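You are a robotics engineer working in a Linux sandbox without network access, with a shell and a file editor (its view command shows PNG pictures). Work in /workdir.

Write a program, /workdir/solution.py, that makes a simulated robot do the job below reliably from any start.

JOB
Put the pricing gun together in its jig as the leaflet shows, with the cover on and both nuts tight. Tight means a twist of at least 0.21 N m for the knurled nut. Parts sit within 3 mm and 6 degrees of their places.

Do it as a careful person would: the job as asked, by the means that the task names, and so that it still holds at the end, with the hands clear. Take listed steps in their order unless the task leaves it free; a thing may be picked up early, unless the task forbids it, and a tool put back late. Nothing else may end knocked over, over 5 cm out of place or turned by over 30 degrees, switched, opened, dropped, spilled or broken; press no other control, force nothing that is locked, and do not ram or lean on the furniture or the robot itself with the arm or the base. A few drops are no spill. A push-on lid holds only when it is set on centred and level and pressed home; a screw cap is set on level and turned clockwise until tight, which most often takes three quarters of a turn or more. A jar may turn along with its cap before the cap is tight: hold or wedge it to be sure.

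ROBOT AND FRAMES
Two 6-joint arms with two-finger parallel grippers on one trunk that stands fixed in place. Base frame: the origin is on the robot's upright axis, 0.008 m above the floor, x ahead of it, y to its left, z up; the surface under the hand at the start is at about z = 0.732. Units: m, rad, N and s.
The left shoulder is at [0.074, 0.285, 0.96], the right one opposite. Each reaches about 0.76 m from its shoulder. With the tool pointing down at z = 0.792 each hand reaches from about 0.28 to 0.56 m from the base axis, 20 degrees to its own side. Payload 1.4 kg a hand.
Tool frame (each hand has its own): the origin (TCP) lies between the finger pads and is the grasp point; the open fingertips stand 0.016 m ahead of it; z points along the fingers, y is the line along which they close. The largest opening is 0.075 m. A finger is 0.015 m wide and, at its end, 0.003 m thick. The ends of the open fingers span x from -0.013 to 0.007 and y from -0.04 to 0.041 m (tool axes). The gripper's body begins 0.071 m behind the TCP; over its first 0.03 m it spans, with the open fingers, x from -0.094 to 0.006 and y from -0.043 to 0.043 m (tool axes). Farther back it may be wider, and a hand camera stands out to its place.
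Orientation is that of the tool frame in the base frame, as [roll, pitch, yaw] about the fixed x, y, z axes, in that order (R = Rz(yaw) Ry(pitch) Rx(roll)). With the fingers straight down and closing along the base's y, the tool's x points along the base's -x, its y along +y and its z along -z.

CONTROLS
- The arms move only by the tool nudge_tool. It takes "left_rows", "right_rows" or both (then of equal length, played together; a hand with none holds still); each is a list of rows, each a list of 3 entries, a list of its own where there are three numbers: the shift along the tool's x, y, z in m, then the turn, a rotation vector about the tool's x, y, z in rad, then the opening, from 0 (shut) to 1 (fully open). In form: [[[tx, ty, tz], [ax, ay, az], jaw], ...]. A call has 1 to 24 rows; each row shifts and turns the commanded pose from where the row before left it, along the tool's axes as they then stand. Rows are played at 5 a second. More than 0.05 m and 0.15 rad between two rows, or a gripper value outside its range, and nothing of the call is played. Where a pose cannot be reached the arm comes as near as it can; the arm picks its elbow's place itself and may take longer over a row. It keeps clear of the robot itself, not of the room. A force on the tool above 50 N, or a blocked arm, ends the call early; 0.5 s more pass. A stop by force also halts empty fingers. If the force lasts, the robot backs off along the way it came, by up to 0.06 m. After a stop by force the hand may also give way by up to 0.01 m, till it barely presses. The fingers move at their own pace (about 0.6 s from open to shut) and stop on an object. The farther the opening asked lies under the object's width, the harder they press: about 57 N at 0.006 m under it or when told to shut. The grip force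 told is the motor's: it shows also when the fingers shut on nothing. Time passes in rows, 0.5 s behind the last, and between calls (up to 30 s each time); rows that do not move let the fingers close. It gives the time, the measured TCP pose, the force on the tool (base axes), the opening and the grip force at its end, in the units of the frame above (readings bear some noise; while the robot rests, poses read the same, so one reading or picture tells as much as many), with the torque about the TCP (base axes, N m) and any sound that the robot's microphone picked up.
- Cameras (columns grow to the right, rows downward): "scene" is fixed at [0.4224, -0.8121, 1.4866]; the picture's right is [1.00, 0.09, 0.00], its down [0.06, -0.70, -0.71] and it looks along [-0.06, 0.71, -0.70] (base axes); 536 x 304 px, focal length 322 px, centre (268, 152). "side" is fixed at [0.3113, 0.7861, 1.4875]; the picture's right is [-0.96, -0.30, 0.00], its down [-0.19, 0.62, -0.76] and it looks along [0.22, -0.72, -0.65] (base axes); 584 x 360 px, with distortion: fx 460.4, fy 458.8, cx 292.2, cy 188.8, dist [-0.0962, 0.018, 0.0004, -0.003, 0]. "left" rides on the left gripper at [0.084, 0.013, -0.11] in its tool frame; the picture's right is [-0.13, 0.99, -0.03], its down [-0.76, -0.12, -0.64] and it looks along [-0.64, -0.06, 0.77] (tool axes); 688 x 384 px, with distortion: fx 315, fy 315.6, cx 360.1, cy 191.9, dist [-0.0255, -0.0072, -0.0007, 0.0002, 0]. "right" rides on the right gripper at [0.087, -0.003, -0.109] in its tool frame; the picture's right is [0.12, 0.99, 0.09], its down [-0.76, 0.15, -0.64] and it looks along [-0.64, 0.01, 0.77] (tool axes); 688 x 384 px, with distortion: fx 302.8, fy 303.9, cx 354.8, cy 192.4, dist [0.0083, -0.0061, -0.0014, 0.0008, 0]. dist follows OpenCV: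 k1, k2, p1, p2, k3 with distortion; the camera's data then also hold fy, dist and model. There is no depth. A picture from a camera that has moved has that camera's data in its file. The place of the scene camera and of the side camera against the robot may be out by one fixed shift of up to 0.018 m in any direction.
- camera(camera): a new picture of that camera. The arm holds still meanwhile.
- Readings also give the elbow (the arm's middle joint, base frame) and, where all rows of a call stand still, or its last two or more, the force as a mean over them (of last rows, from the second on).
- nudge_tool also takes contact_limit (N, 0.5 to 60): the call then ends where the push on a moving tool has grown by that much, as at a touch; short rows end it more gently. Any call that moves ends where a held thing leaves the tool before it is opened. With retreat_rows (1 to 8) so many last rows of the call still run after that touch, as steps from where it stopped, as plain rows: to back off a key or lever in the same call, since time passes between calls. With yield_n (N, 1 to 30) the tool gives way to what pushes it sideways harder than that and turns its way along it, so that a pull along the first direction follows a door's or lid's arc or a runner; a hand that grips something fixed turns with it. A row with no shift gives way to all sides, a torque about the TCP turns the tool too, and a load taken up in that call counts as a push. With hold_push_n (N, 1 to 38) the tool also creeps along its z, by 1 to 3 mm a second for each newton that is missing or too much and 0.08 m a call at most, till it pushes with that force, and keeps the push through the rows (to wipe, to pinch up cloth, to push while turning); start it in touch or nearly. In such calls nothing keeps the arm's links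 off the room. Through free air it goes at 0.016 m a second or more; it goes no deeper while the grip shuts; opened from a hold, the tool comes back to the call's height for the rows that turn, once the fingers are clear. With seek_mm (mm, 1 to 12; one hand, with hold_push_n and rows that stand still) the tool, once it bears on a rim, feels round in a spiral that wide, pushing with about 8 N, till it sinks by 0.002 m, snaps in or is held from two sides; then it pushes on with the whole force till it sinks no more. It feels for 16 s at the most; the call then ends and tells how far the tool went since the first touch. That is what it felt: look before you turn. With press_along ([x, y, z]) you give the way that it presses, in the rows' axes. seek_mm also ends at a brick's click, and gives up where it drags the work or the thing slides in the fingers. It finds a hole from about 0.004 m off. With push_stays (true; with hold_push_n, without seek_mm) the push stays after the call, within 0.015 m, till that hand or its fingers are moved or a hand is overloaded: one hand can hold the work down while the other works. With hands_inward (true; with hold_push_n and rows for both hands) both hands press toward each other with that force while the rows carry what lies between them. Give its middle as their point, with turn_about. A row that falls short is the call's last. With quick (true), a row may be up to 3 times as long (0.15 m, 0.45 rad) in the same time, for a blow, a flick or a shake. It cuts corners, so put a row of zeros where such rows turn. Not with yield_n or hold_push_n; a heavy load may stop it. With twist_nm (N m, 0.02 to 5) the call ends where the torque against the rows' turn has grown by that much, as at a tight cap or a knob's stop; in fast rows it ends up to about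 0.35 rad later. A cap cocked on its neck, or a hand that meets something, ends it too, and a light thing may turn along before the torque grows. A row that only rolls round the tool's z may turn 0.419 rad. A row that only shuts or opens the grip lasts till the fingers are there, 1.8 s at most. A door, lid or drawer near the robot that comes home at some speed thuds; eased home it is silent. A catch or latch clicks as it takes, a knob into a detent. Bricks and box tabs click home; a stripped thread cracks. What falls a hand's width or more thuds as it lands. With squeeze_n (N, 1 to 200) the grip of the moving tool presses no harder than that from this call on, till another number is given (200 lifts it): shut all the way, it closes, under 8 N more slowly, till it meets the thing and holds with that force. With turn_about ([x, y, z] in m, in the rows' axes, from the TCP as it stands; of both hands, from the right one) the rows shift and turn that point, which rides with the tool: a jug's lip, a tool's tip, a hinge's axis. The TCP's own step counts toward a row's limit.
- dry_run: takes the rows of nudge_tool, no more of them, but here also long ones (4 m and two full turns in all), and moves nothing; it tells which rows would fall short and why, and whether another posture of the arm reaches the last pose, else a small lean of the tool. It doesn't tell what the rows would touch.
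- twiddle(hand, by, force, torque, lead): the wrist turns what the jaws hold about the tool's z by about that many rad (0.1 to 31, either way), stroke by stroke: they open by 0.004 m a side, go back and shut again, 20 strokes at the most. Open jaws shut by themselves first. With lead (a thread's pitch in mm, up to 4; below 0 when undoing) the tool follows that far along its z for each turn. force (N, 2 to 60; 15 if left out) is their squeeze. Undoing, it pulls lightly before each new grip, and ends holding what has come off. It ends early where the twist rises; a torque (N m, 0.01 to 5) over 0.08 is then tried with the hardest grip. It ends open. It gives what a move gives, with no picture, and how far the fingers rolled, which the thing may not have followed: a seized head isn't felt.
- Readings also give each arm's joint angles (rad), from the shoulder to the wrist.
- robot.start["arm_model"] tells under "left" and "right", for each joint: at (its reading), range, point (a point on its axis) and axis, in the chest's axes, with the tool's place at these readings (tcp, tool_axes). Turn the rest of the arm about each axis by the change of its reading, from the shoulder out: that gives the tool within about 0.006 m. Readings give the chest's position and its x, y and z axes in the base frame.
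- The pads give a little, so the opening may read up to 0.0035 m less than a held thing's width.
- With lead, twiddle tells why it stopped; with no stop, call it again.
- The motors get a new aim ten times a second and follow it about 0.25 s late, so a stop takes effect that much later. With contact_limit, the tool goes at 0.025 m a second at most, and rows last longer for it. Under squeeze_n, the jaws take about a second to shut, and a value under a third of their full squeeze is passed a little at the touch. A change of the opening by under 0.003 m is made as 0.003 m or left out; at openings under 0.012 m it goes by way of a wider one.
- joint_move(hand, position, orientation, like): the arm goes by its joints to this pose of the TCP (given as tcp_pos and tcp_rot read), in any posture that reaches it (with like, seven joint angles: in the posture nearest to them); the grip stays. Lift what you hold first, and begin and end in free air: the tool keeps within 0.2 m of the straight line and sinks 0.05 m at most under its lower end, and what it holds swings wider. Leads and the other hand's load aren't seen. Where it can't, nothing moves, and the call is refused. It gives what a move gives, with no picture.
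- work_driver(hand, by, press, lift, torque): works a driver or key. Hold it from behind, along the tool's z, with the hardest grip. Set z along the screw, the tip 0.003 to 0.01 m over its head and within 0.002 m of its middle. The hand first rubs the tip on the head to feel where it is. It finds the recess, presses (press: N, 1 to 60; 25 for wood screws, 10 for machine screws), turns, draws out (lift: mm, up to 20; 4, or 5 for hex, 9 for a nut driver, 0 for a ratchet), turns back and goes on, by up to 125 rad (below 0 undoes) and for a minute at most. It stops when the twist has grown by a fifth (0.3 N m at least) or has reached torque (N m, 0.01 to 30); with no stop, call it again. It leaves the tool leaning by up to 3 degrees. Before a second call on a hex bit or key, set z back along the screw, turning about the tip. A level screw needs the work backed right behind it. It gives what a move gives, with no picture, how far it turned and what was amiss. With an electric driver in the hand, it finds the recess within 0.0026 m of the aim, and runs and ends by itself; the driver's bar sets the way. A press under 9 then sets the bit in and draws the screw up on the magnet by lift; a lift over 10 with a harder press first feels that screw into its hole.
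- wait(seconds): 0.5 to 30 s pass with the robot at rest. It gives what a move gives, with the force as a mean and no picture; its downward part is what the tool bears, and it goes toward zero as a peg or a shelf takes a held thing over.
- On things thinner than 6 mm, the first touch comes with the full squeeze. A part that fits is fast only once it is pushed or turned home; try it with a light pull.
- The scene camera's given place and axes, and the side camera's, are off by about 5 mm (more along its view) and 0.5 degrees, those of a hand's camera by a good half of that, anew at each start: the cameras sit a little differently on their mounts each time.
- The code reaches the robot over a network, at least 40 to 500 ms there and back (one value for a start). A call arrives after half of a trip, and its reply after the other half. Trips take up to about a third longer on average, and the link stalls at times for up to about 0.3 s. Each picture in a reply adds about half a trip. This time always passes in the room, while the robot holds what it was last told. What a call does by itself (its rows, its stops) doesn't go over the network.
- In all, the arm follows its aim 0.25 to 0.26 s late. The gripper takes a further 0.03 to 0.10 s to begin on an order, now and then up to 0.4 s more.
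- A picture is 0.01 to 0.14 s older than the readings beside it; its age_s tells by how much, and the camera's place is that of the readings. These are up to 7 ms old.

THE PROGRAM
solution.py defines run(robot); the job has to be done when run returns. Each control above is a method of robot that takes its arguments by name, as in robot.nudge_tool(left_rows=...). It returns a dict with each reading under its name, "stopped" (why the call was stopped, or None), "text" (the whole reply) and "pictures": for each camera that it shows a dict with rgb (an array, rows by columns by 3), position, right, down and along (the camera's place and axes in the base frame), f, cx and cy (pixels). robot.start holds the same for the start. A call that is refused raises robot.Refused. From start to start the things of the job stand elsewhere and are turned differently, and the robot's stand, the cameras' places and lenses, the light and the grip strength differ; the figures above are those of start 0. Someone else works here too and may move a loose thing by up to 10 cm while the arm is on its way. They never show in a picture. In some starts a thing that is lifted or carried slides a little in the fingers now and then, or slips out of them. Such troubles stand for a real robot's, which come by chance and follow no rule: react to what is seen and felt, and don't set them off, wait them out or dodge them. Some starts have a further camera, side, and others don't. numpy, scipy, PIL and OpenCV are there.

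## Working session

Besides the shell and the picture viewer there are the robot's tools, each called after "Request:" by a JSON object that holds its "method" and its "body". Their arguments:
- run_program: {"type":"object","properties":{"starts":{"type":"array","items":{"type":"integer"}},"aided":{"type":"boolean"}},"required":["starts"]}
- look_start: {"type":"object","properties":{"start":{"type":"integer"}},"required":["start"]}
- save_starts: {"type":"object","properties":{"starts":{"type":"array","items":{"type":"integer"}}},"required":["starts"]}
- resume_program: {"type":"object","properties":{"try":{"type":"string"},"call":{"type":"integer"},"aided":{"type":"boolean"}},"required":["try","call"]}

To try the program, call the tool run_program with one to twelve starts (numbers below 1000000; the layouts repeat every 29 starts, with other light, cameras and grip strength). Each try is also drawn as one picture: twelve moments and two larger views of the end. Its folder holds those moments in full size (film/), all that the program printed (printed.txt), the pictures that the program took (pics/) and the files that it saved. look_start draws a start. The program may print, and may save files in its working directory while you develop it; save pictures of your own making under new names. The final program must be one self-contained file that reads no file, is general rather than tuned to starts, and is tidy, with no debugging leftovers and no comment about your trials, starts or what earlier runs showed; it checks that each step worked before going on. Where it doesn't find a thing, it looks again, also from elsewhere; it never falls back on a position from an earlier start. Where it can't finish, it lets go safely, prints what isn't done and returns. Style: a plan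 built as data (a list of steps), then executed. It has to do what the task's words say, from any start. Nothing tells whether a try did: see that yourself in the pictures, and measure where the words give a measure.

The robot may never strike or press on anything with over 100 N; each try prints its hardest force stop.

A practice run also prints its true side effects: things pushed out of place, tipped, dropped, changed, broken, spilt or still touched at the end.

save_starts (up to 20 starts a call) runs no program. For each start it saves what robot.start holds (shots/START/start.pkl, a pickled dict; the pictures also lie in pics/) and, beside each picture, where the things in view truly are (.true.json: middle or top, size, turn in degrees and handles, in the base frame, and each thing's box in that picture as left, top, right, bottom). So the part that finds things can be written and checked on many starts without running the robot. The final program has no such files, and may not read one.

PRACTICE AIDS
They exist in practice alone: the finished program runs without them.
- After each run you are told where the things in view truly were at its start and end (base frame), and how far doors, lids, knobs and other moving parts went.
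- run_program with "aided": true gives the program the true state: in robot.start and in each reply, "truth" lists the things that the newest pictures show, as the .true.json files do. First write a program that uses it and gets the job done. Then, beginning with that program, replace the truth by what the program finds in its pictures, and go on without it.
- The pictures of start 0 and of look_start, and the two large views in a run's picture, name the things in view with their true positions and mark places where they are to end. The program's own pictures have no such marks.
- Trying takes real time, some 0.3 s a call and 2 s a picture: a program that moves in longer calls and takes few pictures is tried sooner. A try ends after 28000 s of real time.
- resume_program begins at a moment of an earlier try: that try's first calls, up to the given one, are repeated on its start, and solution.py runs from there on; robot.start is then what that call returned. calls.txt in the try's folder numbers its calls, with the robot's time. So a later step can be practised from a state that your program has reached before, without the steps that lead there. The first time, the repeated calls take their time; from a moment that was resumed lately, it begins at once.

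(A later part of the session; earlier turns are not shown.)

```bash
cd /workdir && cat src/a_math.py src/b_arm.py src/c_vision.py
```

```text
from itertools import cycle, islice

import cv2
import numpy as np
from scipy import ndimage
from scipy.spatial.transform import Rotation

MM = 1e-3
DEG = np.pi / 180
UP = np.array([0.0, 0.0, 1.0])
SIDES = {"left": 1, "right": -1}


# ---------------------------------------------------------------- poses

def turn(vector):
    return cv2.Rodrigues(np.array(vector, float))[0]


def turn_vector(rotation):
    skew = (rotation - rotation.T)[[2, 0, 1], [1, 2, 0]] / 2
    sine, cosine = np.linalg.norm(skew), (np.trace(rotation) - 1) / 2
    if cosine < -0.99:
        return Rotation.from_matrix(rotation).as_rotvec()
    return skew * (np.arctan2(sine, cosine) / sine if sine > 1e-12 else 1.0)


def pose(position=(0, 0, 0), rotation=None):
    result = np.eye(4)
    result[:3, 3] = position
    if rotation is not None:
        result[:3, :3] = rotation
    return result


def inverse(frame):
    return pose(-frame[:3, :3].T @ frame[:3, 3], frame[:3, :3].T)


def apply(frame, points):
    return np.asarray(points, float) @ frame[:3, :3].T + frame[:3, 3]


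def shifted(frame, shift):
    return pose(frame[:3, 3] + shift, frame[:3, :3])


def stepped(frame, step):
    """The frame after a shift and a turn along its own axes."""
    return frame @ pose(step[:3], turn(step[3:]))


def step_between(start, end):
    relative = inverse(start) @ end
    return np.r_[relative[:3, 3], turn_vector(relative[:3, :3])]


def distance(first, second):
    return np.linalg.norm((first - second)[:3, 3])


def wrap(angle):
    return (angle + np.pi) % (2 * np.pi) - np.pi


def yaw_of(frame):
    return np.arctan2(frame[1, 0] - frame[0, 1], frame[0, 0] + frame[1, 1])


def lean_of(frame):
    return np.arccos(np.clip(frame[2, 2], -1, 1))


def unit(vectors):
    return vectors / np.maximum(np.linalg.norm(vectors, axis=-1, keepdims=True), 1e-12)


def cross2(a, b):
    return a[..., 0] * b[..., 1] - a[..., 1] * b[..., 0]


def best_of(scored):
    return max(scored, key=lambda each: each[0])


def spread(*sigmas):
    return np.diag(np.square(sigmas))


# ---------------------------------------------------------------- arms

ARM_BASES = {"left": np.array([0.06, 0.3, 0.96]), "right": np.array([0.06, -0.3, 0.96])}
LINKS = np.array([[0, 0, 0], [0.02, 0, 0], [0, 0, 0.264], [0.245, 0, 0.06], [0.074, 0, 0], [0, 0, 0]])
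AXES = np.array([[0, 0, 1], [0, 1, 0], [0, 1, 0], [0, 1, 0], [0, 0, -1], [1, 0, 0]], float)
FLANGE_TO_TOOL = pose([0.1663, 0, -0.044], [[0, 0, 1], [0, 1, 0], [-1, 0, 0]])
JOINT_RANGES = np.array([[-2.0, 2.0], [-1.53, 2.05], [-1.33, 1.48], [-1.53, 1.53], [-1.53, 1.53], [-2.05, 2.05]])
STAND_CORNER = np.array([0.144, 0.827])
JOINT_LAG = np.array([0.0023, 0.0064, 0.003, 0.0024, 0.003, 0.0034])
JOINT_PLAY = 0.2 * DEG
FULL_OPENING = 0.075
PAD = np.array([-0.002, 0, 0.012])
ROWS_PER_CALL = 24


class Trouble(Exception):
    """A step did not work out."""


def pointing(heading, tilt):
    """Tool axes for fingers that point down and lean by tilt toward the heading."""
    heading, tilt = np.broadcast_arrays(heading, tilt)
    ahead = np.stack([np.cos(heading), np.sin(heading), np.zeros(heading.shape)], -1)
    along = np.sin(tilt)[..., None] * ahead - np.cos(tilt)[..., None] * UP
    closing = np.cross(UP, ahead)
    return np.stack([np.cross(closing, along), closing, along], -1)


def heading_of(tool):
    return np.arctan2(-tool[0, 1], tool[1, 1])


def chain(hand, joints):
    """The tool's pose, and a point on each joint's axis with that axis."""
    frame, points, axes = pose(ARM_BASES[hand]), [], []
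    for link, axis, angle in zip(LINKS, AXES, joints):
        frame = frame @ pose(link, turn(axis * angle))
        points.append(frame[:3, 3])
        axes.append(frame[:3, :3] @ axis)
    return frame @ FLANGE_TO_TOOL, np.array(points), np.array(axes)


def solve(hand, tools):
    """Joint angles for any number of tool poses; a pose that is too far off gets an almost straight elbow."""
    flange = tools @ inverse(FLANGE_TO_TOOL)
    x, y, z = np.moveaxis(flange[..., :3, 3] - ARM_BASES[hand], -1, 0)
    swing = np.arctan2(y, x)
    cosine, sine = np.cos(swing)[..., None], np.sin(swing)[..., None]
    outward = cosine * flange[..., 0, :3] + sine * flange[..., 1, :3]
    sideways = cosine * flange[..., 1, :3] - sine * flange[..., 0, :3]
    pitch = np.arctan2(-flange[..., 2, 0], outward[..., 0])
    out = np.hypot(x, y) - LINKS[1, 0] - LINKS[4, 0] * np.cos(pitch)
    up = z + LINKS[4, 0] * np.sin(pitch)
    upper, fore = np.linalg.norm(LINKS[2:4], axis=1)
    bend = np.arccos(np.clip((out ** 2 + up ** 2 - upper ** 2 - fore ** 2) / (2 * upper * fore), -1, 0.99))
    shoulder = np.arctan2(out, up) - np.arctan2(fore * np.sin(bend), upper + fore * np.cos(bend))
    elbow = bend - np.arctan2(LINKS[3, 0], LINKS[3, 2])
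    return np.stack([swing, shoulder, elbow, pitch - shoulder - elbow, -np.arcsin(sideways[..., 0].clip(-1, 1)),
                     np.arctan2(-sideways[..., 2], sideways[..., 1])], -1)


def off_stand(tools):
    """How far the hand and its camera stay from the robot's stand."""
    camera, body = (tools[..., [0, 2], :] @ point - STAND_CORNER for point in ([0.088, 0, -0.11, 1], [-0.029, 0, -0.04, 1]))
    gaps = np.linalg.norm(camera.clip(0), axis=-1) - 0.043, np.linalg.norm(body.clip(0), axis=-1) - 0.09, camera[..., 0]
    return np.min(gaps, 0)


class Arm:
    """One arm. Its readings are off by the errors, which the cameras find: six angles and a shift."""

    def __init__(self, hand, reply):
        self.hand = hand
        self.errors = np.zeros(9)
        self.read(reply)
        self.command, self.jaw = self.reading, self.opening
        self.mount = self.bracket = inverse(self.reading) @ Picture(reply["pictures"][hand]).frame
        self.held = self.hold = self.transfer = None

    def read(self, reply):
        value = {key: np.array(reply[f"{self.hand}_{key}"], float)
                 for key in ("tcp_pos", "tcp_rot", "opening", "contact_force", "torque")}
        self.reading = pose(value["tcp_pos"], Rotation.from_euler("xyz", value["tcp_rot"]).as_matrix())
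        self.joints = solve(self.hand, self.reading)
        self.opening, self.force, self.torque = float(value["opening"]), value["contact_force"], value["torque"]

    def has_rested(self, picture):
        """Takes a fresh reading from the place of the camera, and tells if the arm has stood still since the last one."""
        before, self.reading = self.reading, picture.frame @ inverse(self.bracket)
        self.joints = solve(self.hand, self.reading)
        return distance(before, self.reading) < 0.0013

    def tool_at(self, joints):
        return shifted(chain(self.hand, joints + self.errors[:6])[0], self.errors[6:])

    def joints_for(self, tools):
        return solve(self.hand, pose(-self.errors[6:]) @ tools) - self.errors[:6]

    def leeway(self, tools, stretched=0.15):
        """How far the joints stay from the ends of their ranges, the elbow from being stretched, the hand from the stand."""
        joints = self.joints_for(tools)
        room = np.minimum(joints - JOINT_RANGES[:, 0], JOINT_RANGES[:, 1] - joints) - 0.05
        bend = joints[..., 2] - JOINT_RANGES[2, 0] + min(self.errors[2], 0)
        room[..., 2] = np.minimum((bend - stretched) / 2, JOINT_RANGES[2, 1] - joints[..., 2] - 0.05)
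        return np.minimum(room.min(-1), 8 * off_stand(tools))

    @property
    def tool(self):
        return self.tool_at(self.joints)

    @property
    def aim(self):
        """Where the tool would be if it followed its command exactly."""
        return self.tool_at(solve(self.hand, self.command))

    @property
    def slack(self):
        """How far friction has the joints trail their command."""
        return (solve(self.hand, self.command) - self.joints).clip(-JOINT_LAG, JOINT_LAG)

    def eased(self, way):
        """The way with each joint led by as much as its friction will hold it back."""
        slack, led = self.slack, []
        for before, joints in zip([self.joints] + way, way):
            slack = (slack + (joints - before) * JOINT_LAG / 0.001).clip(-JOINT_LAG, JOINT_LAG)
            led.append(joints + slack)
        return led

    def line(self, start, goal, pace=0.03):
        """Joint angles along a straight line, a row apart."""
        step = step_between(start, goal)
        count = int(max(np.linalg.norm(step[:3]) / pace, np.linalg.norm(step[3:]) / 0.13)) + 1
        return [self.joints_for(stepped(start, step * (i + 1) / count)) for i in range(count)]

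    def sweep(self, start, goal):
        """Joint angles along a way that stays within reach and changes its height evenly."""
        first, last = self.joints_for(start), self.joints_for(goal)
        count = int(max(np.linalg.norm((goal - start)[:3, 3]) / 0.035, np.abs(last - first).max() / 0.13)) + 1
        way = []
        for share in np.arange(1, count + 1) / count:
            joints = first + share * (last - first)
            x, y, z = self.tool_at(joints)[:3, 3]
            lever = np.hypot(*([x, y] - ARM_BASES[self.hand][:2]))
            joints[1] += (z - start[2, 3] - share * (goal - start)[2, 3]) / lever
            way.append(joints)
        return way

    def rows(self, way, stretch):
        """Rows for a list of joint angles, among which a plain number is a new opening and None a pause."""
        rows, here, jaw = [], self.command, self.jaw
        for entry in way:
            jaw = entry if isinstance(entry, float) else jaw
            start, whole = here, step_between(here, chain(self.hand, entry)[0] if np.ndim(entry) else here)
            count = int(max(np.linalg.norm(whole[:3]) / 0.048, np.linalg.norm(whole[3:]) / 0.145) / stretch) + 1
            for i in range(count):
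                step = step_between(here, stepped(start, whole * (i + 1) / count)).round(4)
                rows.append([step[:3].tolist(), step[3:].tolist(), float(np.clip(jaw / FULL_OPENING, 0, 1))])
                here = stepped(here, step)
        return rows

    def follow(self, rows, stopped):
        """Keeps track of the command, which a stop sets back to the reading."""
        for shift, rotation, jaw in rows:
            self.command, self.jaw = stepped(self.command, shift + rotation), jaw * FULL_OPENING
        if stopped:
            self.command = self.reading

    def check_load(self):
        if self.held and self.opening < self.transfer.width - 0.006:
            thing, self.held = self.held, None
            thing.lose(self.tool)
            raise Trouble(f"the {thing.kind.name} slipped out of the fingers")


class Rig:
    """Both arms and the calls that move them."""

    def __init__(self, robot):
        self.robot = robot
        self.arms = [Arm(hand, robot.start) for hand in SIDES]

    def other(self, arm):
        return self.arms[arm is self.arms[0]]

    def play(self, ways, quick=False):
        """Plays a way for each arm given; False if it was stopped or fell short."""
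        rows = {arm: arm.rows(way, 3 if quick else 1) for arm, way in ways.items() if way}
        length = max(map(len, rows.values()), default=0)
        for own in rows.values():
            own += [[[0, 0, 0], [0, 0, 0], own[-1][2]]] * (length - len(own))
        for first in range(0, length, ROWS_PER_CALL):
            batch = {arm: own[first:first + ROWS_PER_CALL] for arm, own in rows.items()}
            reply = self.robot.nudge_tool(**{f"{arm.hand}_rows": own for arm, own in batch.items()}, quick=quick)
            stopped = bool(reply.get("stopped")) or "out of reach" in reply["text"]
            for arm in self.arms:
                arm.read(reply)
                arm.follow(batch.get(arm, ()), stopped and arm in batch)
            for arm in self.arms:
                arm.check_load()
            if stopped:
                return False
        return True

    def nudge(self, arm, *goals, pace=0.012):
        """Short straight moves that begin in free air, where the tool's lag also shows if the command has strayed."""
        resting = chain(arm.hand, arm.joints + arm.slack)[0]
        arm.command = stepped(arm.command, 0.15 * step_between(arm.command, resting))
        legs = (arm.line(start, goal, pace) for start, goal in zip((arm.tool,) + goals, goals))
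        return self.play({arm: arm.eased(sum(legs, []))})

    def settle(self, arm, goal, within):
        """Nudges till the tool is near the goal, asking a little less each time; False if something holds it up."""
        for count in range(8):
            if distance(goal, arm.tool) < within + 0.0005 * count:
                return True
            if arm.tool[2, 3] - arm.aim[2, 3] > 0.011 or not self.nudge(arm, goal):
                break
        return False


def gripper_pieces(opening):
    """Convex pieces of the fingers and the gripper's body, in the tool's frame."""
    tip = [(6.7, -0.4, 15.7), (6.7, 2.5, 15.7), (-6.6, -0.4, 14.5), (-6.6, 2.5, 13.5)]
    middle = [(6.7, 0, -11.5), (6.7, 7.4, -11.5), (-27.7, 0.5, -11.5), (-27.7, 5, -11.5)]
    root = [(6.7, 23, -49), (6.7, 23, -66), (6.7, 0, -66), (-55, 1, -40), (-55, 15, -49), (-55, 0, -66)]
    body = [(x, y, z) for x, near in ((7, -56), (-94, -46)) for y in (-50, 50) for z in (near, -100)]
    fingers = [(np.array(piece) * MM + [0, opening / 2, 0]) * [1, side, 1]
               for side in (-1, 1) for piece in (tip + middle, middle + root)]
    return fingers + [np.array(body) * MM]


def open_fingers(hand):
    """The edges of the fully open fingers that their own camera sees."""
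    shape = Shape(1.5)
    for side in (-1, 1):
        has_rack = (side == 1) == (hand == "left")
        end = -63.78 if has_rack else -55.67
        paths = [[(-43.33, 1.29, -30), (-6.62, -0.38, 13.48), (6.72, -0.38, 15.7), (6.72, 2.44, 15.7),
                  (6.72, 7.36, -11.49), (6.72, 22.99, -48.99), (6.72, 22.99, end), (-3.28, 22.99, end)]]
        paths += [[(6.72, -14, -56.79), (6.72, -30, -56.79)]] * has_rack
        for corners in paths:
            shape.path((np.array(corners) + [0, 37.55, 0]) * [1, side, 1])
    return shape

# ---------------------------------------------------------------- pictures

class Picture:
    """A camera picture with its lens; points are given in the camera's own frame."""

    def __init__(self, data):
        self.rgb = np.asarray(data["rgb"], np.uint8)
        self.height, self.width = self.rgb.shape[:2]
        self.focal = np.array([data["f"], data.get("fy", data["f"])], float)
        self.centre = np.array([data["cx"], data["cy"]], float) - 0.5
        self.lens = np.array(data.get("dist", np.zeros(5)), float)
        left, _, right = np.linalg.svd(np.column_stack([data["right"], data["down"], data["along"]]))
        self.frame = pose(data["position"], left @ right)
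        self.soft = cv2.GaussianBlur(self.rgb.astype(np.float32), (0, 0), 0.7)
        self.level = cv2.GaussianBlur(self.soft.mean(2), (0, 0), 2.0) + 25
        self.hidden = np.zeros((self.height, self.width), np.uint8)
        self.maps = {}
        self.tones = None
< truncated lines 352-395 >
...)

    def shows(self, pixels, border=3):
        column, row = np.round(pixels[..., 0]).astype(int), np.round(pixels[..., 1]).astype(int)
        inside = (column >= border) & (column < self.width - border) & (row >= border) & (row < self.height - border)
        return inside & (self.hidden[row.clip(0, self.height - 1), column.clip(0, self.width - 1)] == 0)


def likeness(picture, colour):
    """How much each pixel looks like the named colour, from 0 to 1."""
    light, red, blue = picture.tones
    if colour in ("pale", "dark"):
        plain = (2 - np.hypot(red - 0.11, blue - 0.02) / 0.11).clip(0, 1)
        return plain * (light * (2.5 if colour == "pale" else -1.6)).clip(0, 1)
    return {"blue": lambda: (blue - red - 0.15) * 4, "purple": lambda: (np.minimum(red, blue) - 0.1) * 5,
            "red": lambda: (red + np.minimum(0.45 * blue, -blue) - 0.35) * 4,
            "orange": lambda: (np.minimum(red, -1.5 * blue) - 0.25) * 2}[colour]().clip(0, 1)


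def sample(image, pixels):
    grid = np.asarray(pixels, np.float32).reshape(len(pixels), -1, 2)
    values = cv2.remap(image, grid[..., 0], grid[..., 1], cv2.INTER_LINEAR, borderMode=cv2.BORDER_REPLICATE)
    return values.reshape(np.shape(pixels)[:-1] + image.shape[2:])


def paint(mask, pixels, hull=False):
    corners = np.round(np.asarray(pixels) * 8).astype(np.int32)
    cv2.fillPoly(mask, [cv2.convexHull(corners) if hull else corners], 1, cv2.LINE_8, 3)


def paint_prism(mask, foot, top):
    paint(mask, top)
    for i in range(len(top)):
        paint(mask, [foot[i - 1], foot[i], top[i], top[i - 1]])


# ---------------------------------------------------------------- shapes

def ring(x, y, radius, count=24):
    angles = np.arange(count) * 2 * np.pi / count
    return np.column_stack([x + radius * np.cos(angles), y + radius * np.sin(angles)])


def at_height(outline, z):
    return np.column_stack([outline, np.full(len(outline), z)])


def inset(outline, depth):
    """A counter-clockwise outline moved inward."""
    along = unit(np.roll(outline, -1, 0) - outline)
    after = np.column_stack([-along[:, 1], along[:, 0]])
    before = np.roll(after, 1, 0)
    return outline + depth * (before + after) / (1 + np.sum(before * after, 1, keepdims=True))


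class Shape:
    """Upright prisms and cylinders, in mm, with the edges that a camera can see on them."""

    def __init__(self, spacing=2.0):
        self.spacing = spacing
        self.points, self.tangents = np.zeros((0, 3)), np.zeros((0, 3))
        self.prisms, self.cylinders = [], []

    def add_edge(self, points, tangents):
        self.points = np.vstack([self.points, points])
        self.tangents = np.vstack([self.tangents, unit(np.broadcast_to(tangents, np.shape(points)))])

    def path(self, corners):
        for start, end in zip(corners[:-1], corners[1:]):
            count = max(1, int(np.linalg.norm(end - start) / self.spacing + 0.37))
            self.add_edge(start + np.outer((np.arange(count) + 0.5) / count, end - start), end - start)
        return self

    def circle(self, x, y, z, radius):
        around = ring(0, 0, 1, max(12, int(7 * radius / self.spacing)))
        self.add_edge(at_height(around * radius + [x, y], z), at_height(around[:, ::-1] * [-1, 1], 0))
        return self

    def cylinder(self, x, y, radius, low, high):
        self.cylinders.append((x, y, radius, low, high))
        return self.circle(x, y, low, radius).circle(x, y, high, radius)

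    def prism(self, outline, low, high, edges=True):
        outline = np.array(outline, float)
        self.prisms.append((outline, low, high))
        for z in (low, high) if edges else ():
            self.path(at_height(np.vstack([outline, outline[:1]]), z))
        return self

    def uprights(self, corners, low, high):
        for x, y in corners:
            self.path(np.array([[x, y, low], [x, y, high]], float))
        return self

    def edges(self, eye):
        """Edge points and their tangents, with the cylinders' flanks as they are seen from the eye."""
        points, tangents = [self.points], [self.tangents]
        for x, y, radius, low, high in self.cylinders:
            away = np.hypot(eye[0] - x, eye[1] - y)
            count = int((high - low) / min(self.spacing, 2.0) + 0.37)
            heights = low + (np.arange(count) + 0.5) * (high - low) / max(count, 1)
            for side in (-1, 1):
                angle = np.arctan2(eye[1] - y, eye[0] - x) + side * np.arccos(min(radius / away, 1))
                flank = [x + radius * np.cos(angle), y + radius * np.sin(angle)]
                points.append(np.column_stack([np.tile(flank, (count, 1)), heights]))
                tangents.append(np.tile(UP, (count, 1)))
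        return np.vstack(points), np.vstack(tangents)

    def blocks(self, points, eye, grow=-0.1):
        """Which of the points this shape hides from the eye."""
        way = eye - points
        rise = np.where(np.abs(way[:, 2]) < 1e-6, 1e-6, way[:, 2])
        blocked = np.zeros(len(points), bool)

        def within(low, high):
            ends = np.sort([(low - grow - points[:, 2]) / rise, (high + grow - points[:, 2]) / rise], 0).clip(0, 1)
            index = np.flatnonzero((ends[1] > ends[0]) & ~blocked)
            start = points[index, :2] + way[index, :2] * ends[0, index, None]
            return index, start, way[index, :2] * (ends[1] - ends[0])[index, None]

        for x, y, radius, low, high in self.cylinders:
            index, start, run = within(low, high)
            share = (np.sum(([x, y] - start) * run, 1) / (np.sum(run * run, 1) + 1e-12)).clip(0, 1)
            blocked[index] = np.linalg.norm(start + run * share[:, None] - [x, y], axis=1) < radius + grow
        for outline, low, high in self.prisms:
            index, start, run = within(low, high)
            corners = inset(outline, -grow)
            sides = np.roll(corners, -1, 0) - corners
            offset, run = corners - start[:, None], run[:, None] + 1e-9
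            slant = cross2(run, sides) + 1e-12
            on_ray, on_side = cross2(offset, sides) / slant, cross2(offset, run) / slant
            ahead = (on_side >= 0) & (on_side < 1) & (on_ray > 0)
            blocked[index] = np.any(ahead & (on_ray < 1), 1) | (ahead.sum(1) % 2 == 1)
        return blocked

    def silhouette(self, picture, seen, size):
        """The pixels that the shape covers; seen is its pose in the camera's frame."""
        mask = np.zeros((picture.height, picture.width), np.uint8)
        for outline, low, high in self.prisms:
            paint_prism(mask, *(picture.project(apply(seen, at_height(outline, z) * size)) for z in (low, high)))
        for x, y, radius, low, high in self.cylinders:
            rims = np.vstack([at_height(ring(x, y, radius), z) for z in (low, high)])
            paint(mask, picture.project(apply(seen, rims * size)), hull=True)
        return mask


# ---------------------------------------------------------------- fitting shapes to pictures

class Outline:
    """The visible edge points of a shape in a picture; others are (shape, pose in the camera) that may hide it."""

    def __init__(self, picture, shape, seen, size, others=()):
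        eye = inverse(seen)[:3, 3] / size
        points, tangents = shape.edges(eye)
        index = np.flatnonzero(~shape.blocks(points, eye))
        self.possible = len(index)
        in_camera = apply(seen, points[index] * size)
        keep = (in_camera[:, 2] > 0.03) & picture.shows(picture.project(in_camera))
        for other, other_seen in others:
            back = inverse(other_seen)
            keep[keep] = ~other.blocks(apply(back, in_camera[keep]) / size, back[:3, 3] / size, grow=1.2)
        self.picture, self.index = picture, index[keep]
        self.points, self.tangents = points[self.index] * size, tangents[self.index]

    def place(self, seen):
        """Pixels, edge normals, and how far each point moves along its normal with a step of the pose."""
        in_camera = apply(seen, self.points)
        pixels = self.picture.project(in_camera)
        flow = np.stack([self.picture.project(in_camera + 1e-5 * axis) - pixels for axis in seen[:3, :3].T], 1) * 1e5
        normals = unit(np.einsum("nij,ni->nj", flow, self.tangents))[:, ::-1] * [-1, 1]
        by_shift = np.einsum("nij,nj->ni", flow, normals)
        return pixels, normals, np.hstack([by_shift, np.cross(self.points, by_shift)])


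def profiles(image, pixels, normals, reach):
    """The image's slope across each edge point, at offsets along the normal."""
    offsets = np.arange(-reach - 1, reach + 1.01, 0.5)
    across = pixels[:, None] + offsets[:, None] * normals[:, None]
    along = (normals[:, ::-1] * [-1, 1])[:, None]
    values = sum(sample(image, across + k * along) for k in (-1.0, 0.0, 1.0)) / 3
    return offsets[1:-1], values[:, 2:] - values[:, :-2]


def nearest_peaks(offsets, slopes, width, enough):
    """For each profile the offset and height of the best peak, near ones preferred."""
    left, middle, right = slopes[:, :-2], slopes[:, 1:-1], slopes[:, 2:]
    merit = np.tanh(middle / enough) * np.exp(-0.5 * (offsets[1:-1] / width) ** 2)
    merit = np.where((middle >= left) & (middle > right), merit, 0)
    best = (np.arange(len(slopes)), merit.argmax(1))
    between = 0.5 * (left[best] - right[best]) / np.minimum(left[best] - 2 * middle[best] + right[best], -1e-9)
    return offsets[1:-1][best[1]] + 0.5 * between.clip(-1, 1), np.where(merit[best] > 0, middle[best], 0)


def find_edges(picture, pixels, normals, reach):
    offsets, slopes = profiles(picture.soft, pixels, normals, reach)
    contrast = np.linalg.norm(slopes, axis=2) / sample(picture.level, pixels)[:, None]
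    misses, heights = nearest_peaks(offsets, contrast, reach * 0.6, 0.15)
    return misses, ((heights - 0.02) / 0.07).clip(0, 1)


def robust_step(jacobian, misses, weights, width, noise, off_prior, stiffness):
    step = np.zeros(6)
    for _ in range(4):
        trust = weights / (1 + ((misses - jacobian @ step) / width) ** 2) ** 2 / noise ** 2
        information = jacobian.T @ (jacobian * trust[:, None])
        step = np.linalg.solve(information + stiffness, jacobian.T @ (trust * misses) - stiffness @ off_prior)
    return step, information


def fit_silhouette(picture, shape, guess, doubt, size, likeness, others=(), reaches=(24, 14, 8, 5, 3)):
    """Pulls the shape's outer contour onto the border of the region that has its colour."""
    seen, stiffness = guess, np.linalg.inv(doubt)
    for reach in reaches:
        outline = Outline(picture, shape, seen, size, others)
        if len(outline.points) < 8:
            break
        pixels, normals, jacobian = outline.place(seen)
        mask = shape.silhouette(picture, seen, size).astype(np.float32)
        inward = np.round(sample(mask, pixels + 1.8 * normals) - sample(mask, pixels - 1.8 * normals))
        offsets, slopes = profiles(likeness, pixels, normals, reach)
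        slopes = slopes * inward[:, None] * picture.shows(pixels[:, None] + offsets[:, None] * normals[:, None])
        misses, heights = nearest_peaks(offsets, slopes, reach * 0.8, 0.3)
        step, _ = robust_step(jacobian, misses, ((heights - 0.04) / 0.1).clip(0, 1), reach * 0.6,
                              max(1.0, reach / 3), step_between(guess, seen), stiffness)
        seen = stepped(seen, step)
    return seen


class Fit:
    """A shape's pose in the camera's frame, refined on its edges; shift is how many pixels it is from the prior."""

    def __init__(self, picture, shape, start, prior, doubt, size, others=(), reaches=(3, 2, 2, 1.5)):
        self.seen, self.information = start, np.zeros((6, 6))
        self.support = self.visible = self.count = self.merit = self.shift = 0
        outline = Outline(picture, shape, start, size, others)
        if len(outline.points) < 8:
            return
        stiffness = np.linalg.inv(doubt)
        for reach in reaches:
            pixels, normals, jacobian = outline.place(self.seen)
            misses, weights = find_edges(picture, pixels, normals, reach)
            step, self.information = robust_step(jacobian, misses, weights, reach * 0.6, 0.8,
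                                                 step_between(prior, self.seen), stiffness)
            self.seen = stepped(self.seen, step)
        agreeing = np.minimum(2 * weights, 1) * (np.abs(misses - jacobian @ step) < 0.7)
        self.count, self.support = agreeing.sum(), agreeing.mean()
        self.visible = len(agreeing) / outline.possible
        off_prior = step_between(prior, self.seen)
        self.merit = self.support - 0.004 * off_prior @ stiffness @ off_prior
        self.shift = np.sqrt(np.mean((jacobian @ off_prior) ** 2))


def search(picture, shape, guess, doubt, size, others=()):
    """Poses near the guess at which the shape's edges lie on edges of the picture, the best first."""
    outline = Outline(picture, shape, guess, size, others)
    if len(outline.points) < 8:
        return [guess]
    random = np.random.default_rng(0)
    chosen = random.permutation(len(outline.points))[:220]
    pixels, normals, _ = (values[chosen] for values in outline.place(guess))
    direction = np.round(np.arctan2(normals[:, 1], normals[:, 0]) * 8 / np.pi).astype(int) % 8
    root = np.linalg.cholesky(doubt)
    flow = np.array([(picture.project(apply(stepped(guess, 1e-3 * step), outline.points[chosen])) - pixels).ravel()
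                     for step in root.T]) * 1e3
    sway, modes = np.linalg.eigh(flow @ flow.T / len(pixels))
    sway = np.sqrt(np.maximum(sway, 1e-9))
    flow = (modes.T @ flow).astype(np.float32)

    def merits(tries, blur):
        spots = (pixels + 0.5 + (tries.astype(np.float32) @ flow).reshape(len(tries), -1, 2)).astype(np.int32)
        hits = picture.edge_maps(blur)[direction, spots[..., 1].clip(0, picture.height - 1),
                                       spots[..., 0].clip(0, picture.width - 1)]
        return hits.mean(1) / 255 - 0.003 * np.sum(tries ** 2, 1)

    tries = random.normal(size=(2500, 6)) * np.where(sway > 2, 1.4, 0.5)
    for blur in (8, 4, 4, 2, 2, 0, 0)[0 if sway[-1] > 10 else 2 if sway[-1] > 4 else 4:]:
        best = tries[np.argsort(-merits(tries, blur))[:200]]
        leaders = []
        while len(best) and len(leaders) < 10:
            leaders.append(best[0])
            best = best[np.linalg.norm((best - best[0]) * sway, axis=1) > max(blur, 2.0)]
        jitter = np.minimum(0.6, max(blur, 1.2) * 0.6 / sway)
        tries = np.vstack([leaders, np.repeat(leaders, 70, 0) + random.normal(size=(70 * len(leaders), 6)) * jitter])
    return [stepped(guess, root @ modes @ leader) for leader in leaders]


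def locate(picture, shape, guess, doubt, size, others=()):
    """The best fit of a shape near a guess, whose error has the covariance doubt."""
    starts = search(picture, shape, guess, doubt, size, others)[:3]
    return max((Fit(picture, shape, start, guess, doubt, size, others) for start in starts), key=lambda fit: fit.merit)
```

```bash
cd /workdir && sed -n 17,66p src/c_vision.py && cat src/d_parts.py src/e_world.py
```

```text
        self.hidden = np.zeros((self.height, self.width), np.uint8)
        self.maps = {}
        self.tones = None

    def set_reference(self, colour):
        """Keeps lightness, redness and blueness as logarithms against a colour."""
        red, green, blue = np.moveaxis(np.log((self.soft + 8) / (np.float32(colour) + 8)), 2, 0)
        self.tones = (red + green + blue) / 3, red - green, blue - green

    def edge_maps(self, blur):
        """For eight directions, how clearly an edge runs at or near each pixel."""
        if blur not in self.maps and blur == 0:
            right, down = (cv2.Sobel(self.soft, cv2.CV_32F, i, 1 - i, scale=1 / 8) for i in (1, 0))
            xx, xy, yy = (np.einsum("ijk,ijk->ij", a, b) for a, b in ((right, right), (right, down), (down, down)))
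            slopes = np.sqrt(np.abs([xx * float(c * c) + xy * float(2 * c * s) + yy * float(s * s)
                                     for c, s in ring(0, 0, 1, 16)[:8]])) / self.level
            clear = np.maximum(slopes - np.roll(slopes, 4, 0) - 0.015, 0)
            self.maps[0] = (255 * clear / (clear + 0.07)).astype(np.uint8)
        elif blur not in self.maps:
            disc = cv2.getStructuringElement(cv2.MORPH_ELLIPSE, (2 * (blur // 2) + 1,) * 2)
            self.maps[blur] = np.array([cv2.GaussianBlur(cv2.dilate(m, disc), (0, 0), blur * 0.7)
                                        for m in self.edge_maps(0)])
        return self.maps[blur]

    def project(self, points):
        depth = np.maximum(points[..., 2], 1e-3)
        x, y = (np.clip(points[..., i] / depth, -1.7, 1.7) for i in (0, 1))
        k1, k2, p1, p2, k3 = self.lens
        r2 = x * x + y * y
        near = np.minimum(r2, 2.6)
        gain = 1 + near * (k1 + near * (k2 + near * k3))
        bent = np.stack([x * gain + 2 * p1 * x * y + p2 * (r2 + 2 * x * x),
                         y * gain + p1 * (r2 + 2 * y * y) + 2 * p2 * x * y], -1)
        return bent * self.focal + self.centre

    def pixels(self, world_points):
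        return self.project(apply(inverse(self.frame), world_points))

    def rays(self, pixels):
        flat = (np.asarray(pixels, float).reshape(-1, 1, 2) - self.centre) / self.focal
        flat = cv2.undistortPoints(flat, np.eye(3), self.lens)[:, 0]
        return np.column_stack([flat, np.ones(len(flat))])

    def on_level(self, pixels, height):
        """Where the pixels' rays meet a level plane, in the base frame."""
        rays = self.rays(pixels) @ self.frame[:3, :3].T
        return self.frame[:3, 3] + rays * ((height - self.frame[2, 3]) / np.minimum(rays[:, 2:], -0.02))

    def shows(self, pixels, border=3):
        column, row = np.round(pixels[..., 0]).astype(int), np.round(pixels[..., 1]).astype(int)

# ---------------------------------------------------------------- the gun's parts, in mm in the shell's frame

CONTOUR = np.array([
    (11.57, 2.6), (21.89, 10.59), (114.18, 8.73), (125.67, 16.56), (127.55, 33.75), (118.0, 43.26), (27.5, 47.12),
    (10.04, 60.66), (-11.12, 68.32), (-34.15, 67.3), (-78.35, 54.87), (-111.09, 31.83), (-126.54, 1.1),
    (-127.55, -32.67), (-118.99, -56.58), (-107.35, -66.29), (-68.98, -68.32), (-30.26, -52.87), (0.2, -33.84)])
LEVER = np.array([
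    (-74.57, 7.95), (-70.95, 0.48), (-53.72, -3.39), (-17.2, -1.33), (23.92, -8.32), (67.68, -13.55),
    (75.21, -8.76), (73.63, -1.41), (26.19, 4.74), (-37.76, 13.74), (-69.0, 14.16)])
SQUARE = np.array([(-1, -1), (1, -1), (1, 1), (-1, 1)])
BLOCK = SQUARE * [14.28, 17.34]
BOARD = SQUARE * [337.0, 158.9] + [-1.3, -61.6]
PINS = {"head": (-96.67, 10.68), "head 2": (-96.67, -8.56), "ink": (-105.37, -41.28), "feed": (-64.89, -37.47),
        "guide": (-66.83, 33.75), "trigger": (-36.01, -16.3), "trigger 2": (-14.84, -18.22)}
HUB = (-18.69, 33.71)
STUDS = ((-53.36, 2.97), (96.88, 26.02))
BOARD_THICKNESS, FLOOR, WALL, PIN_TOP, STUD_TOP = 8.6, 3.4, 10.7, 21.5, 38.5
PART_HEIGHT, COVER_HEIGHT, NUT_HEIGHT = 21.15, 18.0, 13.35
LID, THREAD_START, PITCH = WALL + COVER_HEIGHT, 34.3, 0.8
BOARD_COLOUR = (81, 96, 92)


def shell_shape():
    inner = inset(CONTOUR, 2.77)
    shape = Shape(3.0).prism(CONTOUR, 0, FLOOR, edges=False)
    shape.prism(np.vstack([CONTOUR, inner[::-1]]), FLOOR, WALL, edges=False)
    for outline, z in ((np.vstack([CONTOUR, CONTOUR[:1]]), 0), (CONTOUR[[-1, 0]], FLOOR),
                       (CONTOUR, WALL), (inner, WALL), (inner, FLOOR)):
        shape.path(at_height(outline, z))
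    for pin in PINS.values():
        shape.cylinder(*pin, 2.35, FLOOR, 20.5)
    for stud in STUDS:
        shape.cylinder(*stud, 4.2, FLOOR, 25.3).cylinder(*stud, 2.45, 25.3, 36.7)
    return shape.cylinder(*HUB, 8.06, FLOOR, 19.7)


def closed_shape():
    shape = Shape(3.0).prism(CONTOUR, 0, LID)
    for stud in STUDS:
        shape.cylinder(*stud, 2.45, LID, 36.7)
    return shape


def jig_shape():
    shape = Shape().prism(SQUARE * [11.6, 14.4] + [82, -31], 0, FLOOR)
    for peg in ((-132.5, -15.5), (-88.5, -72.7), (-58, 66.3), (76.5, 50.5), (76.5, 4), (132.2, 24.6)):
        shape.cylinder(*peg, 4.8, 0, 8.6)
    return shape.cylinder(289, 33, 2.5, 0, 8.6).cylinder(289, -49, 2.5, 0, 8.6)


class Kind:
    """A kind of part. Grips are (x, y, heading, width); the fingertips stop spare mm above its foot."""

    def __init__(self, name, colour, height, marks=(), radius=None, outline=None, grips=(), spare=8.5, shape=None):
        self.name, self.colour, self.height, self.marks, self.spare = name, colour, height, marks, spare
        self.round = radius is not None
        self.outline = ring(0, 0, radius) if self.round else outline
        self.extent = np.linalg.norm(self.outline, axis=1).max()
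        self.large = self.extent > 100
        self.hull = Shape(3.0).prism(self.outline, 0, height).points
        self.grips = [(0, 0, 0, 2 * radius)] if self.round else grips
        self.shape = shape or Shape(1.5 if self.extent < 50 else 2.5)
        if shape is None and self.round:
            self.shape.cylinder(0, 0, radius, 0, height)
        elif shape is None:
            self.shape.prism(outline, 0, height).uprights(outline if len(outline) == 4 else (), 0, height)
        for x, y, size in marks:
            self.shape.circle(x, y, height, size)


JIG, CLOSED_GUN, BOARD_SHAPE = jig_shape(), closed_shape(), Shape(4.0).prism(BOARD, -BOARD_THICKNESS, 0)
SHELL = Kind("shell", "blue", WALL, outline=CONTOUR, shape=shell_shape())
HEAD = Kind("print head", "dark", PART_HEIGHT, [(-4.74, 9.65, 2.7), (-4.74, -9.65, 2.7), (7.07, 8.45, 4.38)],
            outline=BLOCK, grips=[(0, 0, 0, 34.7), (0, 0, 90, 28.6), (0, 0, 180, 34.7), (0, 0, -90, 28.6)])
INK = Kind("ink roller", "purple", PART_HEIGHT, [(0, 0, 2.71)], radius=6.53)
FEED = Kind("feed wheel", "pale", PART_HEIGHT, [(0, 0, 2.8)], radius=15.2)
ROLL = Kind("label roll", "orange", 20.1, [(0, 0, 8.66), (0, 0, 11.32)], radius=23.7)
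GUIDE = Kind("guide roller", "pale", PART_HEIGHT, [(0, 0, 2.8)], radius=7.56)
TRIGGER = Kind("trigger", "red", PART_HEIGHT, [(-67.03, 7.04, 3.29), (-45.88, 5.2, 2.69)],
               outline=LEVER, grips=[(-46, 5.45, 1.2, 16.8), (-46, 5.45, 181.2, 16.8)])
COVER = Kind("cover", "blue", COVER_HEIGHT, [(*stud, 2.8) for stud in STUDS],
             outline=CONTOUR, grips=[(42, 28.35, -1.8, 36.3), (42, 28.35, 178.2, 36.3)], spare=3.0)
NUT = Kind("nut", "dark", NUT_HEIGHT, [(0, 0, 2.68)], radius=11.7, spare=3.0,
           shape=Shape(1.5).cylinder(0, 0, 8.7, 0, 4.3).cylinder(0, 0, 11.7, 4.3, NUT_HEIGHT))

# ---------------------------------------------------------------- what is known about the work

WORK_AREA = np.array([[0.17, -0.6], [0.8, 0.6]])
TABLE_HEIGHT = 0.736
CELL = 1.5 * MM
MARGINS = {0: 30.0, 1: 10.0, 2: 4.0, 4: 1.2, 7: 0.4}


def level_grid(cell, height):
    x, y = (np.arange(*ends, cell) for ends in WORK_AREA.T)
    return np.stack(np.broadcast_arrays(x, y[:, None], height), -1)


def cells_of(points, image):
    """Flat indices of the points in a map of the work area."""
    column, row = np.moveaxis(np.round((points[..., :2] - WORK_AREA[0]) / CELL).astype(int), -1, 0)
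    return np.ravel_multi_index((row, column), image.shape, mode="clip")


def disc(radius):
    return cv2.getStructuringElement(cv2.MORPH_ELLIPSE, (2 * radius + 1,) * 2)


def twists(frame, points, axes):
    """The steps that a frame makes when it is turned about each of the axes."""
    return np.hstack([np.cross(axes, frame[:3, 3] - points) @ frame[:3, :3], axes @ frame[:3, :3]]).T


def carried(doubt, source, frame):
    """A doubt about the source frame's pose, as a doubt about a frame that is fixed to it."""
    axes = source[:3, :3].T
    steps = np.hstack([np.vstack([(axes @ frame[:3, :3]).T, np.zeros((3, 3))]), twists(frame, source[:3, 3], axes)])
    return steps @ doubt @ steps.T


class Thing:
    """A part: its pose where that is known, its seat once it is fitted, and what went wrong with it so far."""

    def __init__(self, kind):
        self.kind = kind
        self.frame = self.seat = self.last_place = None
        self.score, self.turned, self.mistakes, self.shunned = 0.0, 0.0, [], []

    def lose(self, near):
        self.frame, self.seat, self.last_place = None, None, near[:3, 3]


class World:
    """The shell is the landmark: each picture of it improves its place, the parts' size and the arms' errors."""

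    def __init__(self, rig):
        self.rig = rig
        self.size = MM
        self.shell = pose(UP * (TABLE_HEIGHT + BOARD_THICKNESS * MM))
        self.doubt, self.clutter = None, np.zeros(level_grid(CELL, 0).shape[:2], np.float32)
        self.sightings, self.misses, self.board_colours = [], 0, {}
        self.things = [Thing(kind) for kind in (COVER, TRIGGER, ROLL, HEAD, FEED, INK, GUIDE, NUT, NUT)]
        for arm in rig.arms:
            guess = inverse(arm.mount)
            doubt = carried(spread(0.0025, 0.0025, 0.0035, *[0.3 * DEG] * 3), np.eye(4), guess)
            picture = Picture(rig.robot.start["pictures"][arm.hand])
            arm.mount = inverse(locate(picture, open_fingers(arm.hand), guess, doubt, MM).seen)

    @property
    def closed(self):
        return any(thing.kind is COVER and thing.seat for thing in self.things)

    @property
    def landmark(self):
        return CLOSED_GUN if self.closed else SHELL.shape

    def in_shell(self, x, y, z, yaw=0.0):
        return self.shell @ pose(np.array([x, y, z]) * self.size, turn(UP * yaw))

    def beyond_board(self, points):
        """How far the points lie outside the board's edge."""
        flat = apply(inverse(self.shell), points)[..., :2] / self.size
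        return np.maximum(BOARD[0] - flat, flat - BOARD[2]).max(-1) * self.size

    def outward(self, point):
        """The heading that leads off the board across the edge nearest to the point."""
        flat = apply(inverse(self.shell), point)[:2] / self.size
        return yaw_of(self.shell) + np.argmax(np.r_[flat - BOARD[2], BOARD[0] - flat]) * np.pi / 2

    def ground(self, points):
        return self.shell[2, 3] - BOARD_THICKNESS * self.size * (self.beyond_board(points) > 0)

    def shoot(self, arm):
        for _ in range(3):
            picture = Picture(self.rig.robot.camera(camera=arm.hand)["pictures"][arm.hand])
            if arm.has_rested(picture):
                break
        picture.arm, picture.joints, picture.frame = arm, arm.joints, arm.tool @ arm.mount
        picture.set_reference(BOARD_COLOUR)
        for each, margin in ((self.rig.other(arm), 21), (arm, 7)):
            for piece in gripper_pieces(each.opening):
                corners = apply(inverse(picture.frame) @ each.tool, piece)
                if corners[:, 2].min() > 0.02:
                    paint(picture.hidden, picture.project(corners), hull=True)
            picture.hidden = cv2.dilate(picture.hidden, np.ones((margin, margin), np.uint8))
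        return picture

    def look(self, arm):
        picture = self.shoot(arm)
        self.anchor(picture)
        return picture

    def known(self, but=None):
        """The parts whose poses are known, brought up to date."""
        for thing in self.things:
            if thing.seat:
                thing.frame = self.in_shell(*thing.seat)
        for arm in self.rig.arms:
            if arm.held:
                arm.held.frame = arm.tool @ arm.hold
        return [thing for thing in self.things if thing is not but and thing.frame is not None]

    def missing(self):
        return [thing for thing in self.things if thing not in self.known()]

    def blockers(self, picture, but=None):
        """The parts that may hide something in the picture."""
        return [(thing.kind.shape, inverse(picture.frame) @ thing.frame) for thing in self.known(but)
                if thing.kind is NUT or not self.closed]

    def effects(self, arm, joints, frame):
        """How a thing seems to step with each unknown, and the doubt that the joints' play leaves."""
        _, points, axes = chain(arm.hand, joints + arm.errors[:6])
        by_joint = -twists(frame, points + arm.errors[6:], axes)
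        first = 5 + 9 * self.rig.arms.index(arm)
        steps = np.zeros((6, 23))
        steps[:3, :3], steps[5, 3] = frame[:3, :3].T, 1
        steps[:3, 4] = (inverse(frame) @ arm.tool_at(joints) @ arm.mount)[:3, 3]
        steps[:, first:first + 6], steps[:3, first + 6:first + 9] = by_joint, -frame[:3, :3].T
        return steps, by_joint @ by_joint.T * JOINT_PLAY ** 2 + spread(*[0.5 * MM] * 3, *[0.1 * DEG] * 3)

    def anchor(self, picture):
        """Fits the landmark in the picture and, if it shows well, places the camera by it."""
        arm = picture.arm
        picture.frame = arm.tool_at(picture.joints) @ arm.mount
        self.balance(picture)
        guess = inverse(picture.frame) @ self.shell
        steps, play = self.effects(arm, picture.joints, self.shell)
        doubt = steps @ self.doubt @ steps.T + play + spread(MM, MM, 0, 0, 0, 0.4 * DEG)
        others = self.blockers(picture)
        fit = locate(picture, self.landmark, guess, doubt, self.size, others)
        if fit.support < 0.6 and fit.visible > 0.15:
            start = fit_silhouette(picture, self.landmark, guess, 4 * doubt, self.size, likeness(picture, "blue"), others)
            fit = max(fit, Fit(picture, self.landmark, start, guess, 4 * doubt, self.size, others),
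                      key=lambda each: each.support)
        picture.anchored = fit.support > 0.5 and fit.count > 40
        self.misses = 0 if picture.anchored else self.misses + (fit.visible > 0.3)
        if not picture.anchored and fit.visible > 0.3: note("  MISS", fit.support, fit.visible, fit.count)  # DEV
        if picture.anchored:
            self.sightings = [old for old in self.sightings
                              if old[0] is not arm or np.abs(old[1] - picture.joints).max() > 0.04]
            self.sightings.append((arm, picture.joints, fit, self.size))
            picture.sighting = fit, self.size
            self.calibrate()
        picture.fit = fit  # DEV
        self.place(picture)

    def place(self, picture):
        """Sets the camera's pose, and the way from what it shows to the poses that its arm has to be given."""
        by_arm = picture.arm.tool_at(picture.joints) @ picture.arm.mount
        picture.frame = self.shell @ inverse(self.rescaled(*picture.sighting)) if picture.anchored else by_arm
        picture.to_arm = by_arm @ inverse(picture.frame)

    def balance(self, picture):
        """Takes the board's colour in the picture as the measure for all other colours."""
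        grid = np.stack(np.meshgrid(*np.linspace(BOARD[0], BOARD[2], 50).T), -1).reshape(-1, 2)
        pixels = picture.pixels(apply(self.shell, at_height(grid, 0) * self.size))
        pixels = pixels[picture.shows(pixels)]
        colours = sample(picture.soft, pixels) if len(pixels) else np.zeros((0, 3))
        colours = colours[colours.max(1) < 1.1 * colours[:, 1] + 4]
        if len(colours) > 25:
            self.board_colours[picture.arm] = np.median(colours, 0)
        picture.set_reference(self.board_colours.get(picture.arm, BOARD_COLOUR))

    def rescaled(self, fit, size):
        return pose(fit.seen[:3, 3] * self.size / size, fit.seen[:3, :3])

    def calibrate(self):
        sigmas = np.r_[0.02, 0.02, 0.01, 0.08, 0.025, np.tile(np.r_[[1.3 * DEG] * 3, [2.5 * DEG] * 3, [2 * MM] * 3], 2)]
        for _ in range(3):
            stiffness = np.diag(sigmas ** -2.0)
            pull = -stiffness @ np.r_[np.zeros(4), self.size / MM - 1, np.ravel([a.errors for a in self.rig.arms])]
            for arm, joints, fit, size in self.sightings:
                steps, play = self.effects(arm, joints, self.shell)
                miss = step_between(inverse(arm.tool_at(joints) @ arm.mount) @ self.shell, self.rescaled(fit, size))
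                trust = fit.information @ np.linalg.inv(np.eye(6) + play @ fit.information)
                stiffness += steps.T @ trust @ steps
                pull += steps.T @ trust @ miss
            self.doubt = np.linalg.inv(stiffness)
            change = self.doubt @ pull
            move = shifted(self.shell, change[:3]) @ pose(rotation=turn(UP * change[3])) @ inverse(self.shell)
            for thing in self.known():
                thing.frame = move @ thing.frame
            self.shell = pose(self.shell[:3, 3] + change[:3], turn(UP * (yaw_of(self.shell) + change[3])))
            self.size *= 1 + change[4]
            for arm, more in zip(self.rig.arms, change[5:].reshape(2, 9)):
                arm.errors = arm.errors + more

    def map_clutter(self, pictures):
        """Notes how deep each cell lies within the places where no picture shows the bare table."""
        grid = level_grid(CELL, self.shell[2, 3] - BOARD_THICKNESS * self.size)
        beyond = self.beyond_board(grid)
        bare = (beyond < 0.005) | (Relief(self).heights[7] > self.shell[2, 3] + 0.002)
        for picture in pictures:
            pixels = picture.pixels(grid)
            shown = picture.shows(pixels) & (np.linalg.norm(grid - picture.frame[:3, 3], axis=2) < 0.65)
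            tones = np.stack([sample(tone, pixels) for tone in picture.tones], -1)
            rim = shown & (np.abs(beyond - 0.03) < 0.02)
            if rim.sum() > 3000:
                light, red, blue = np.moveaxis(tones - np.median(tones[rim], 0), 2, 0)
                plain = shown & (np.hypot(1.5 * red, blue) < 0.11) & (np.abs(light + 0.2) < 0.5)
                bare |= cv2.blur(plain.astype(np.float32), (11, 11)) > 0.75
        taken = cv2.dilate(cv2.erode((~bare).astype(np.uint8), disc(7)), disc(17))
        self.clutter = cv2.distanceTransform(taken, cv2.DIST_L2, 3) * CELL


class Relief:
    """The height of everything known on the table, widened by several margins."""

    def __init__(self, world, but=None):
        heights = world.ground(level_grid(CELL, 0)).astype(np.float32)
        solids = [(SHELL.shape, world.shell), (JIG, world.shell)]
        solids += [(thing.kind.shape, thing.frame) for thing in world.known(but)]
        for shape, frame in solids:
            for outline, low, high in shape.prisms + [(ring(*each[:3]), *each[3:]) for each in shape.cylinders]:
                ends = [apply(frame, at_height(outline, z) * world.size) for z in (low, high)]
                mask = np.zeros(heights.shape, np.uint8)
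                paint_prism(mask, *((end[:, :2] - WORK_AREA[0]) / CELL for end in ends))
                np.maximum(heights, np.max(ends, (0, 1))[2], out=heights, where=mask > 0)
        self.heights = {margin: cv2.dilate(heights, disc(margin)) for margin in MARGINS}
        self.clutter = world.clutter

    def under(self, points, margin=0):
        return self.heights[margin].ravel()[cells_of(points, self.clutter)]

    def crowding(self, points, aloof=0):
        """A cost for each set of points that comes near something; aloof points also want room beneath them."""
        cells = cells_of(points, self.clutter)
        total = 120 * self.clutter.ravel()[cells].max(-1)
        for margin, cost in MARGINS.items():
            total += cost * np.any(points[..., 2] - aloof * margin * CELL < self.heights[margin].ravel()[cells], -1)
        return total
```

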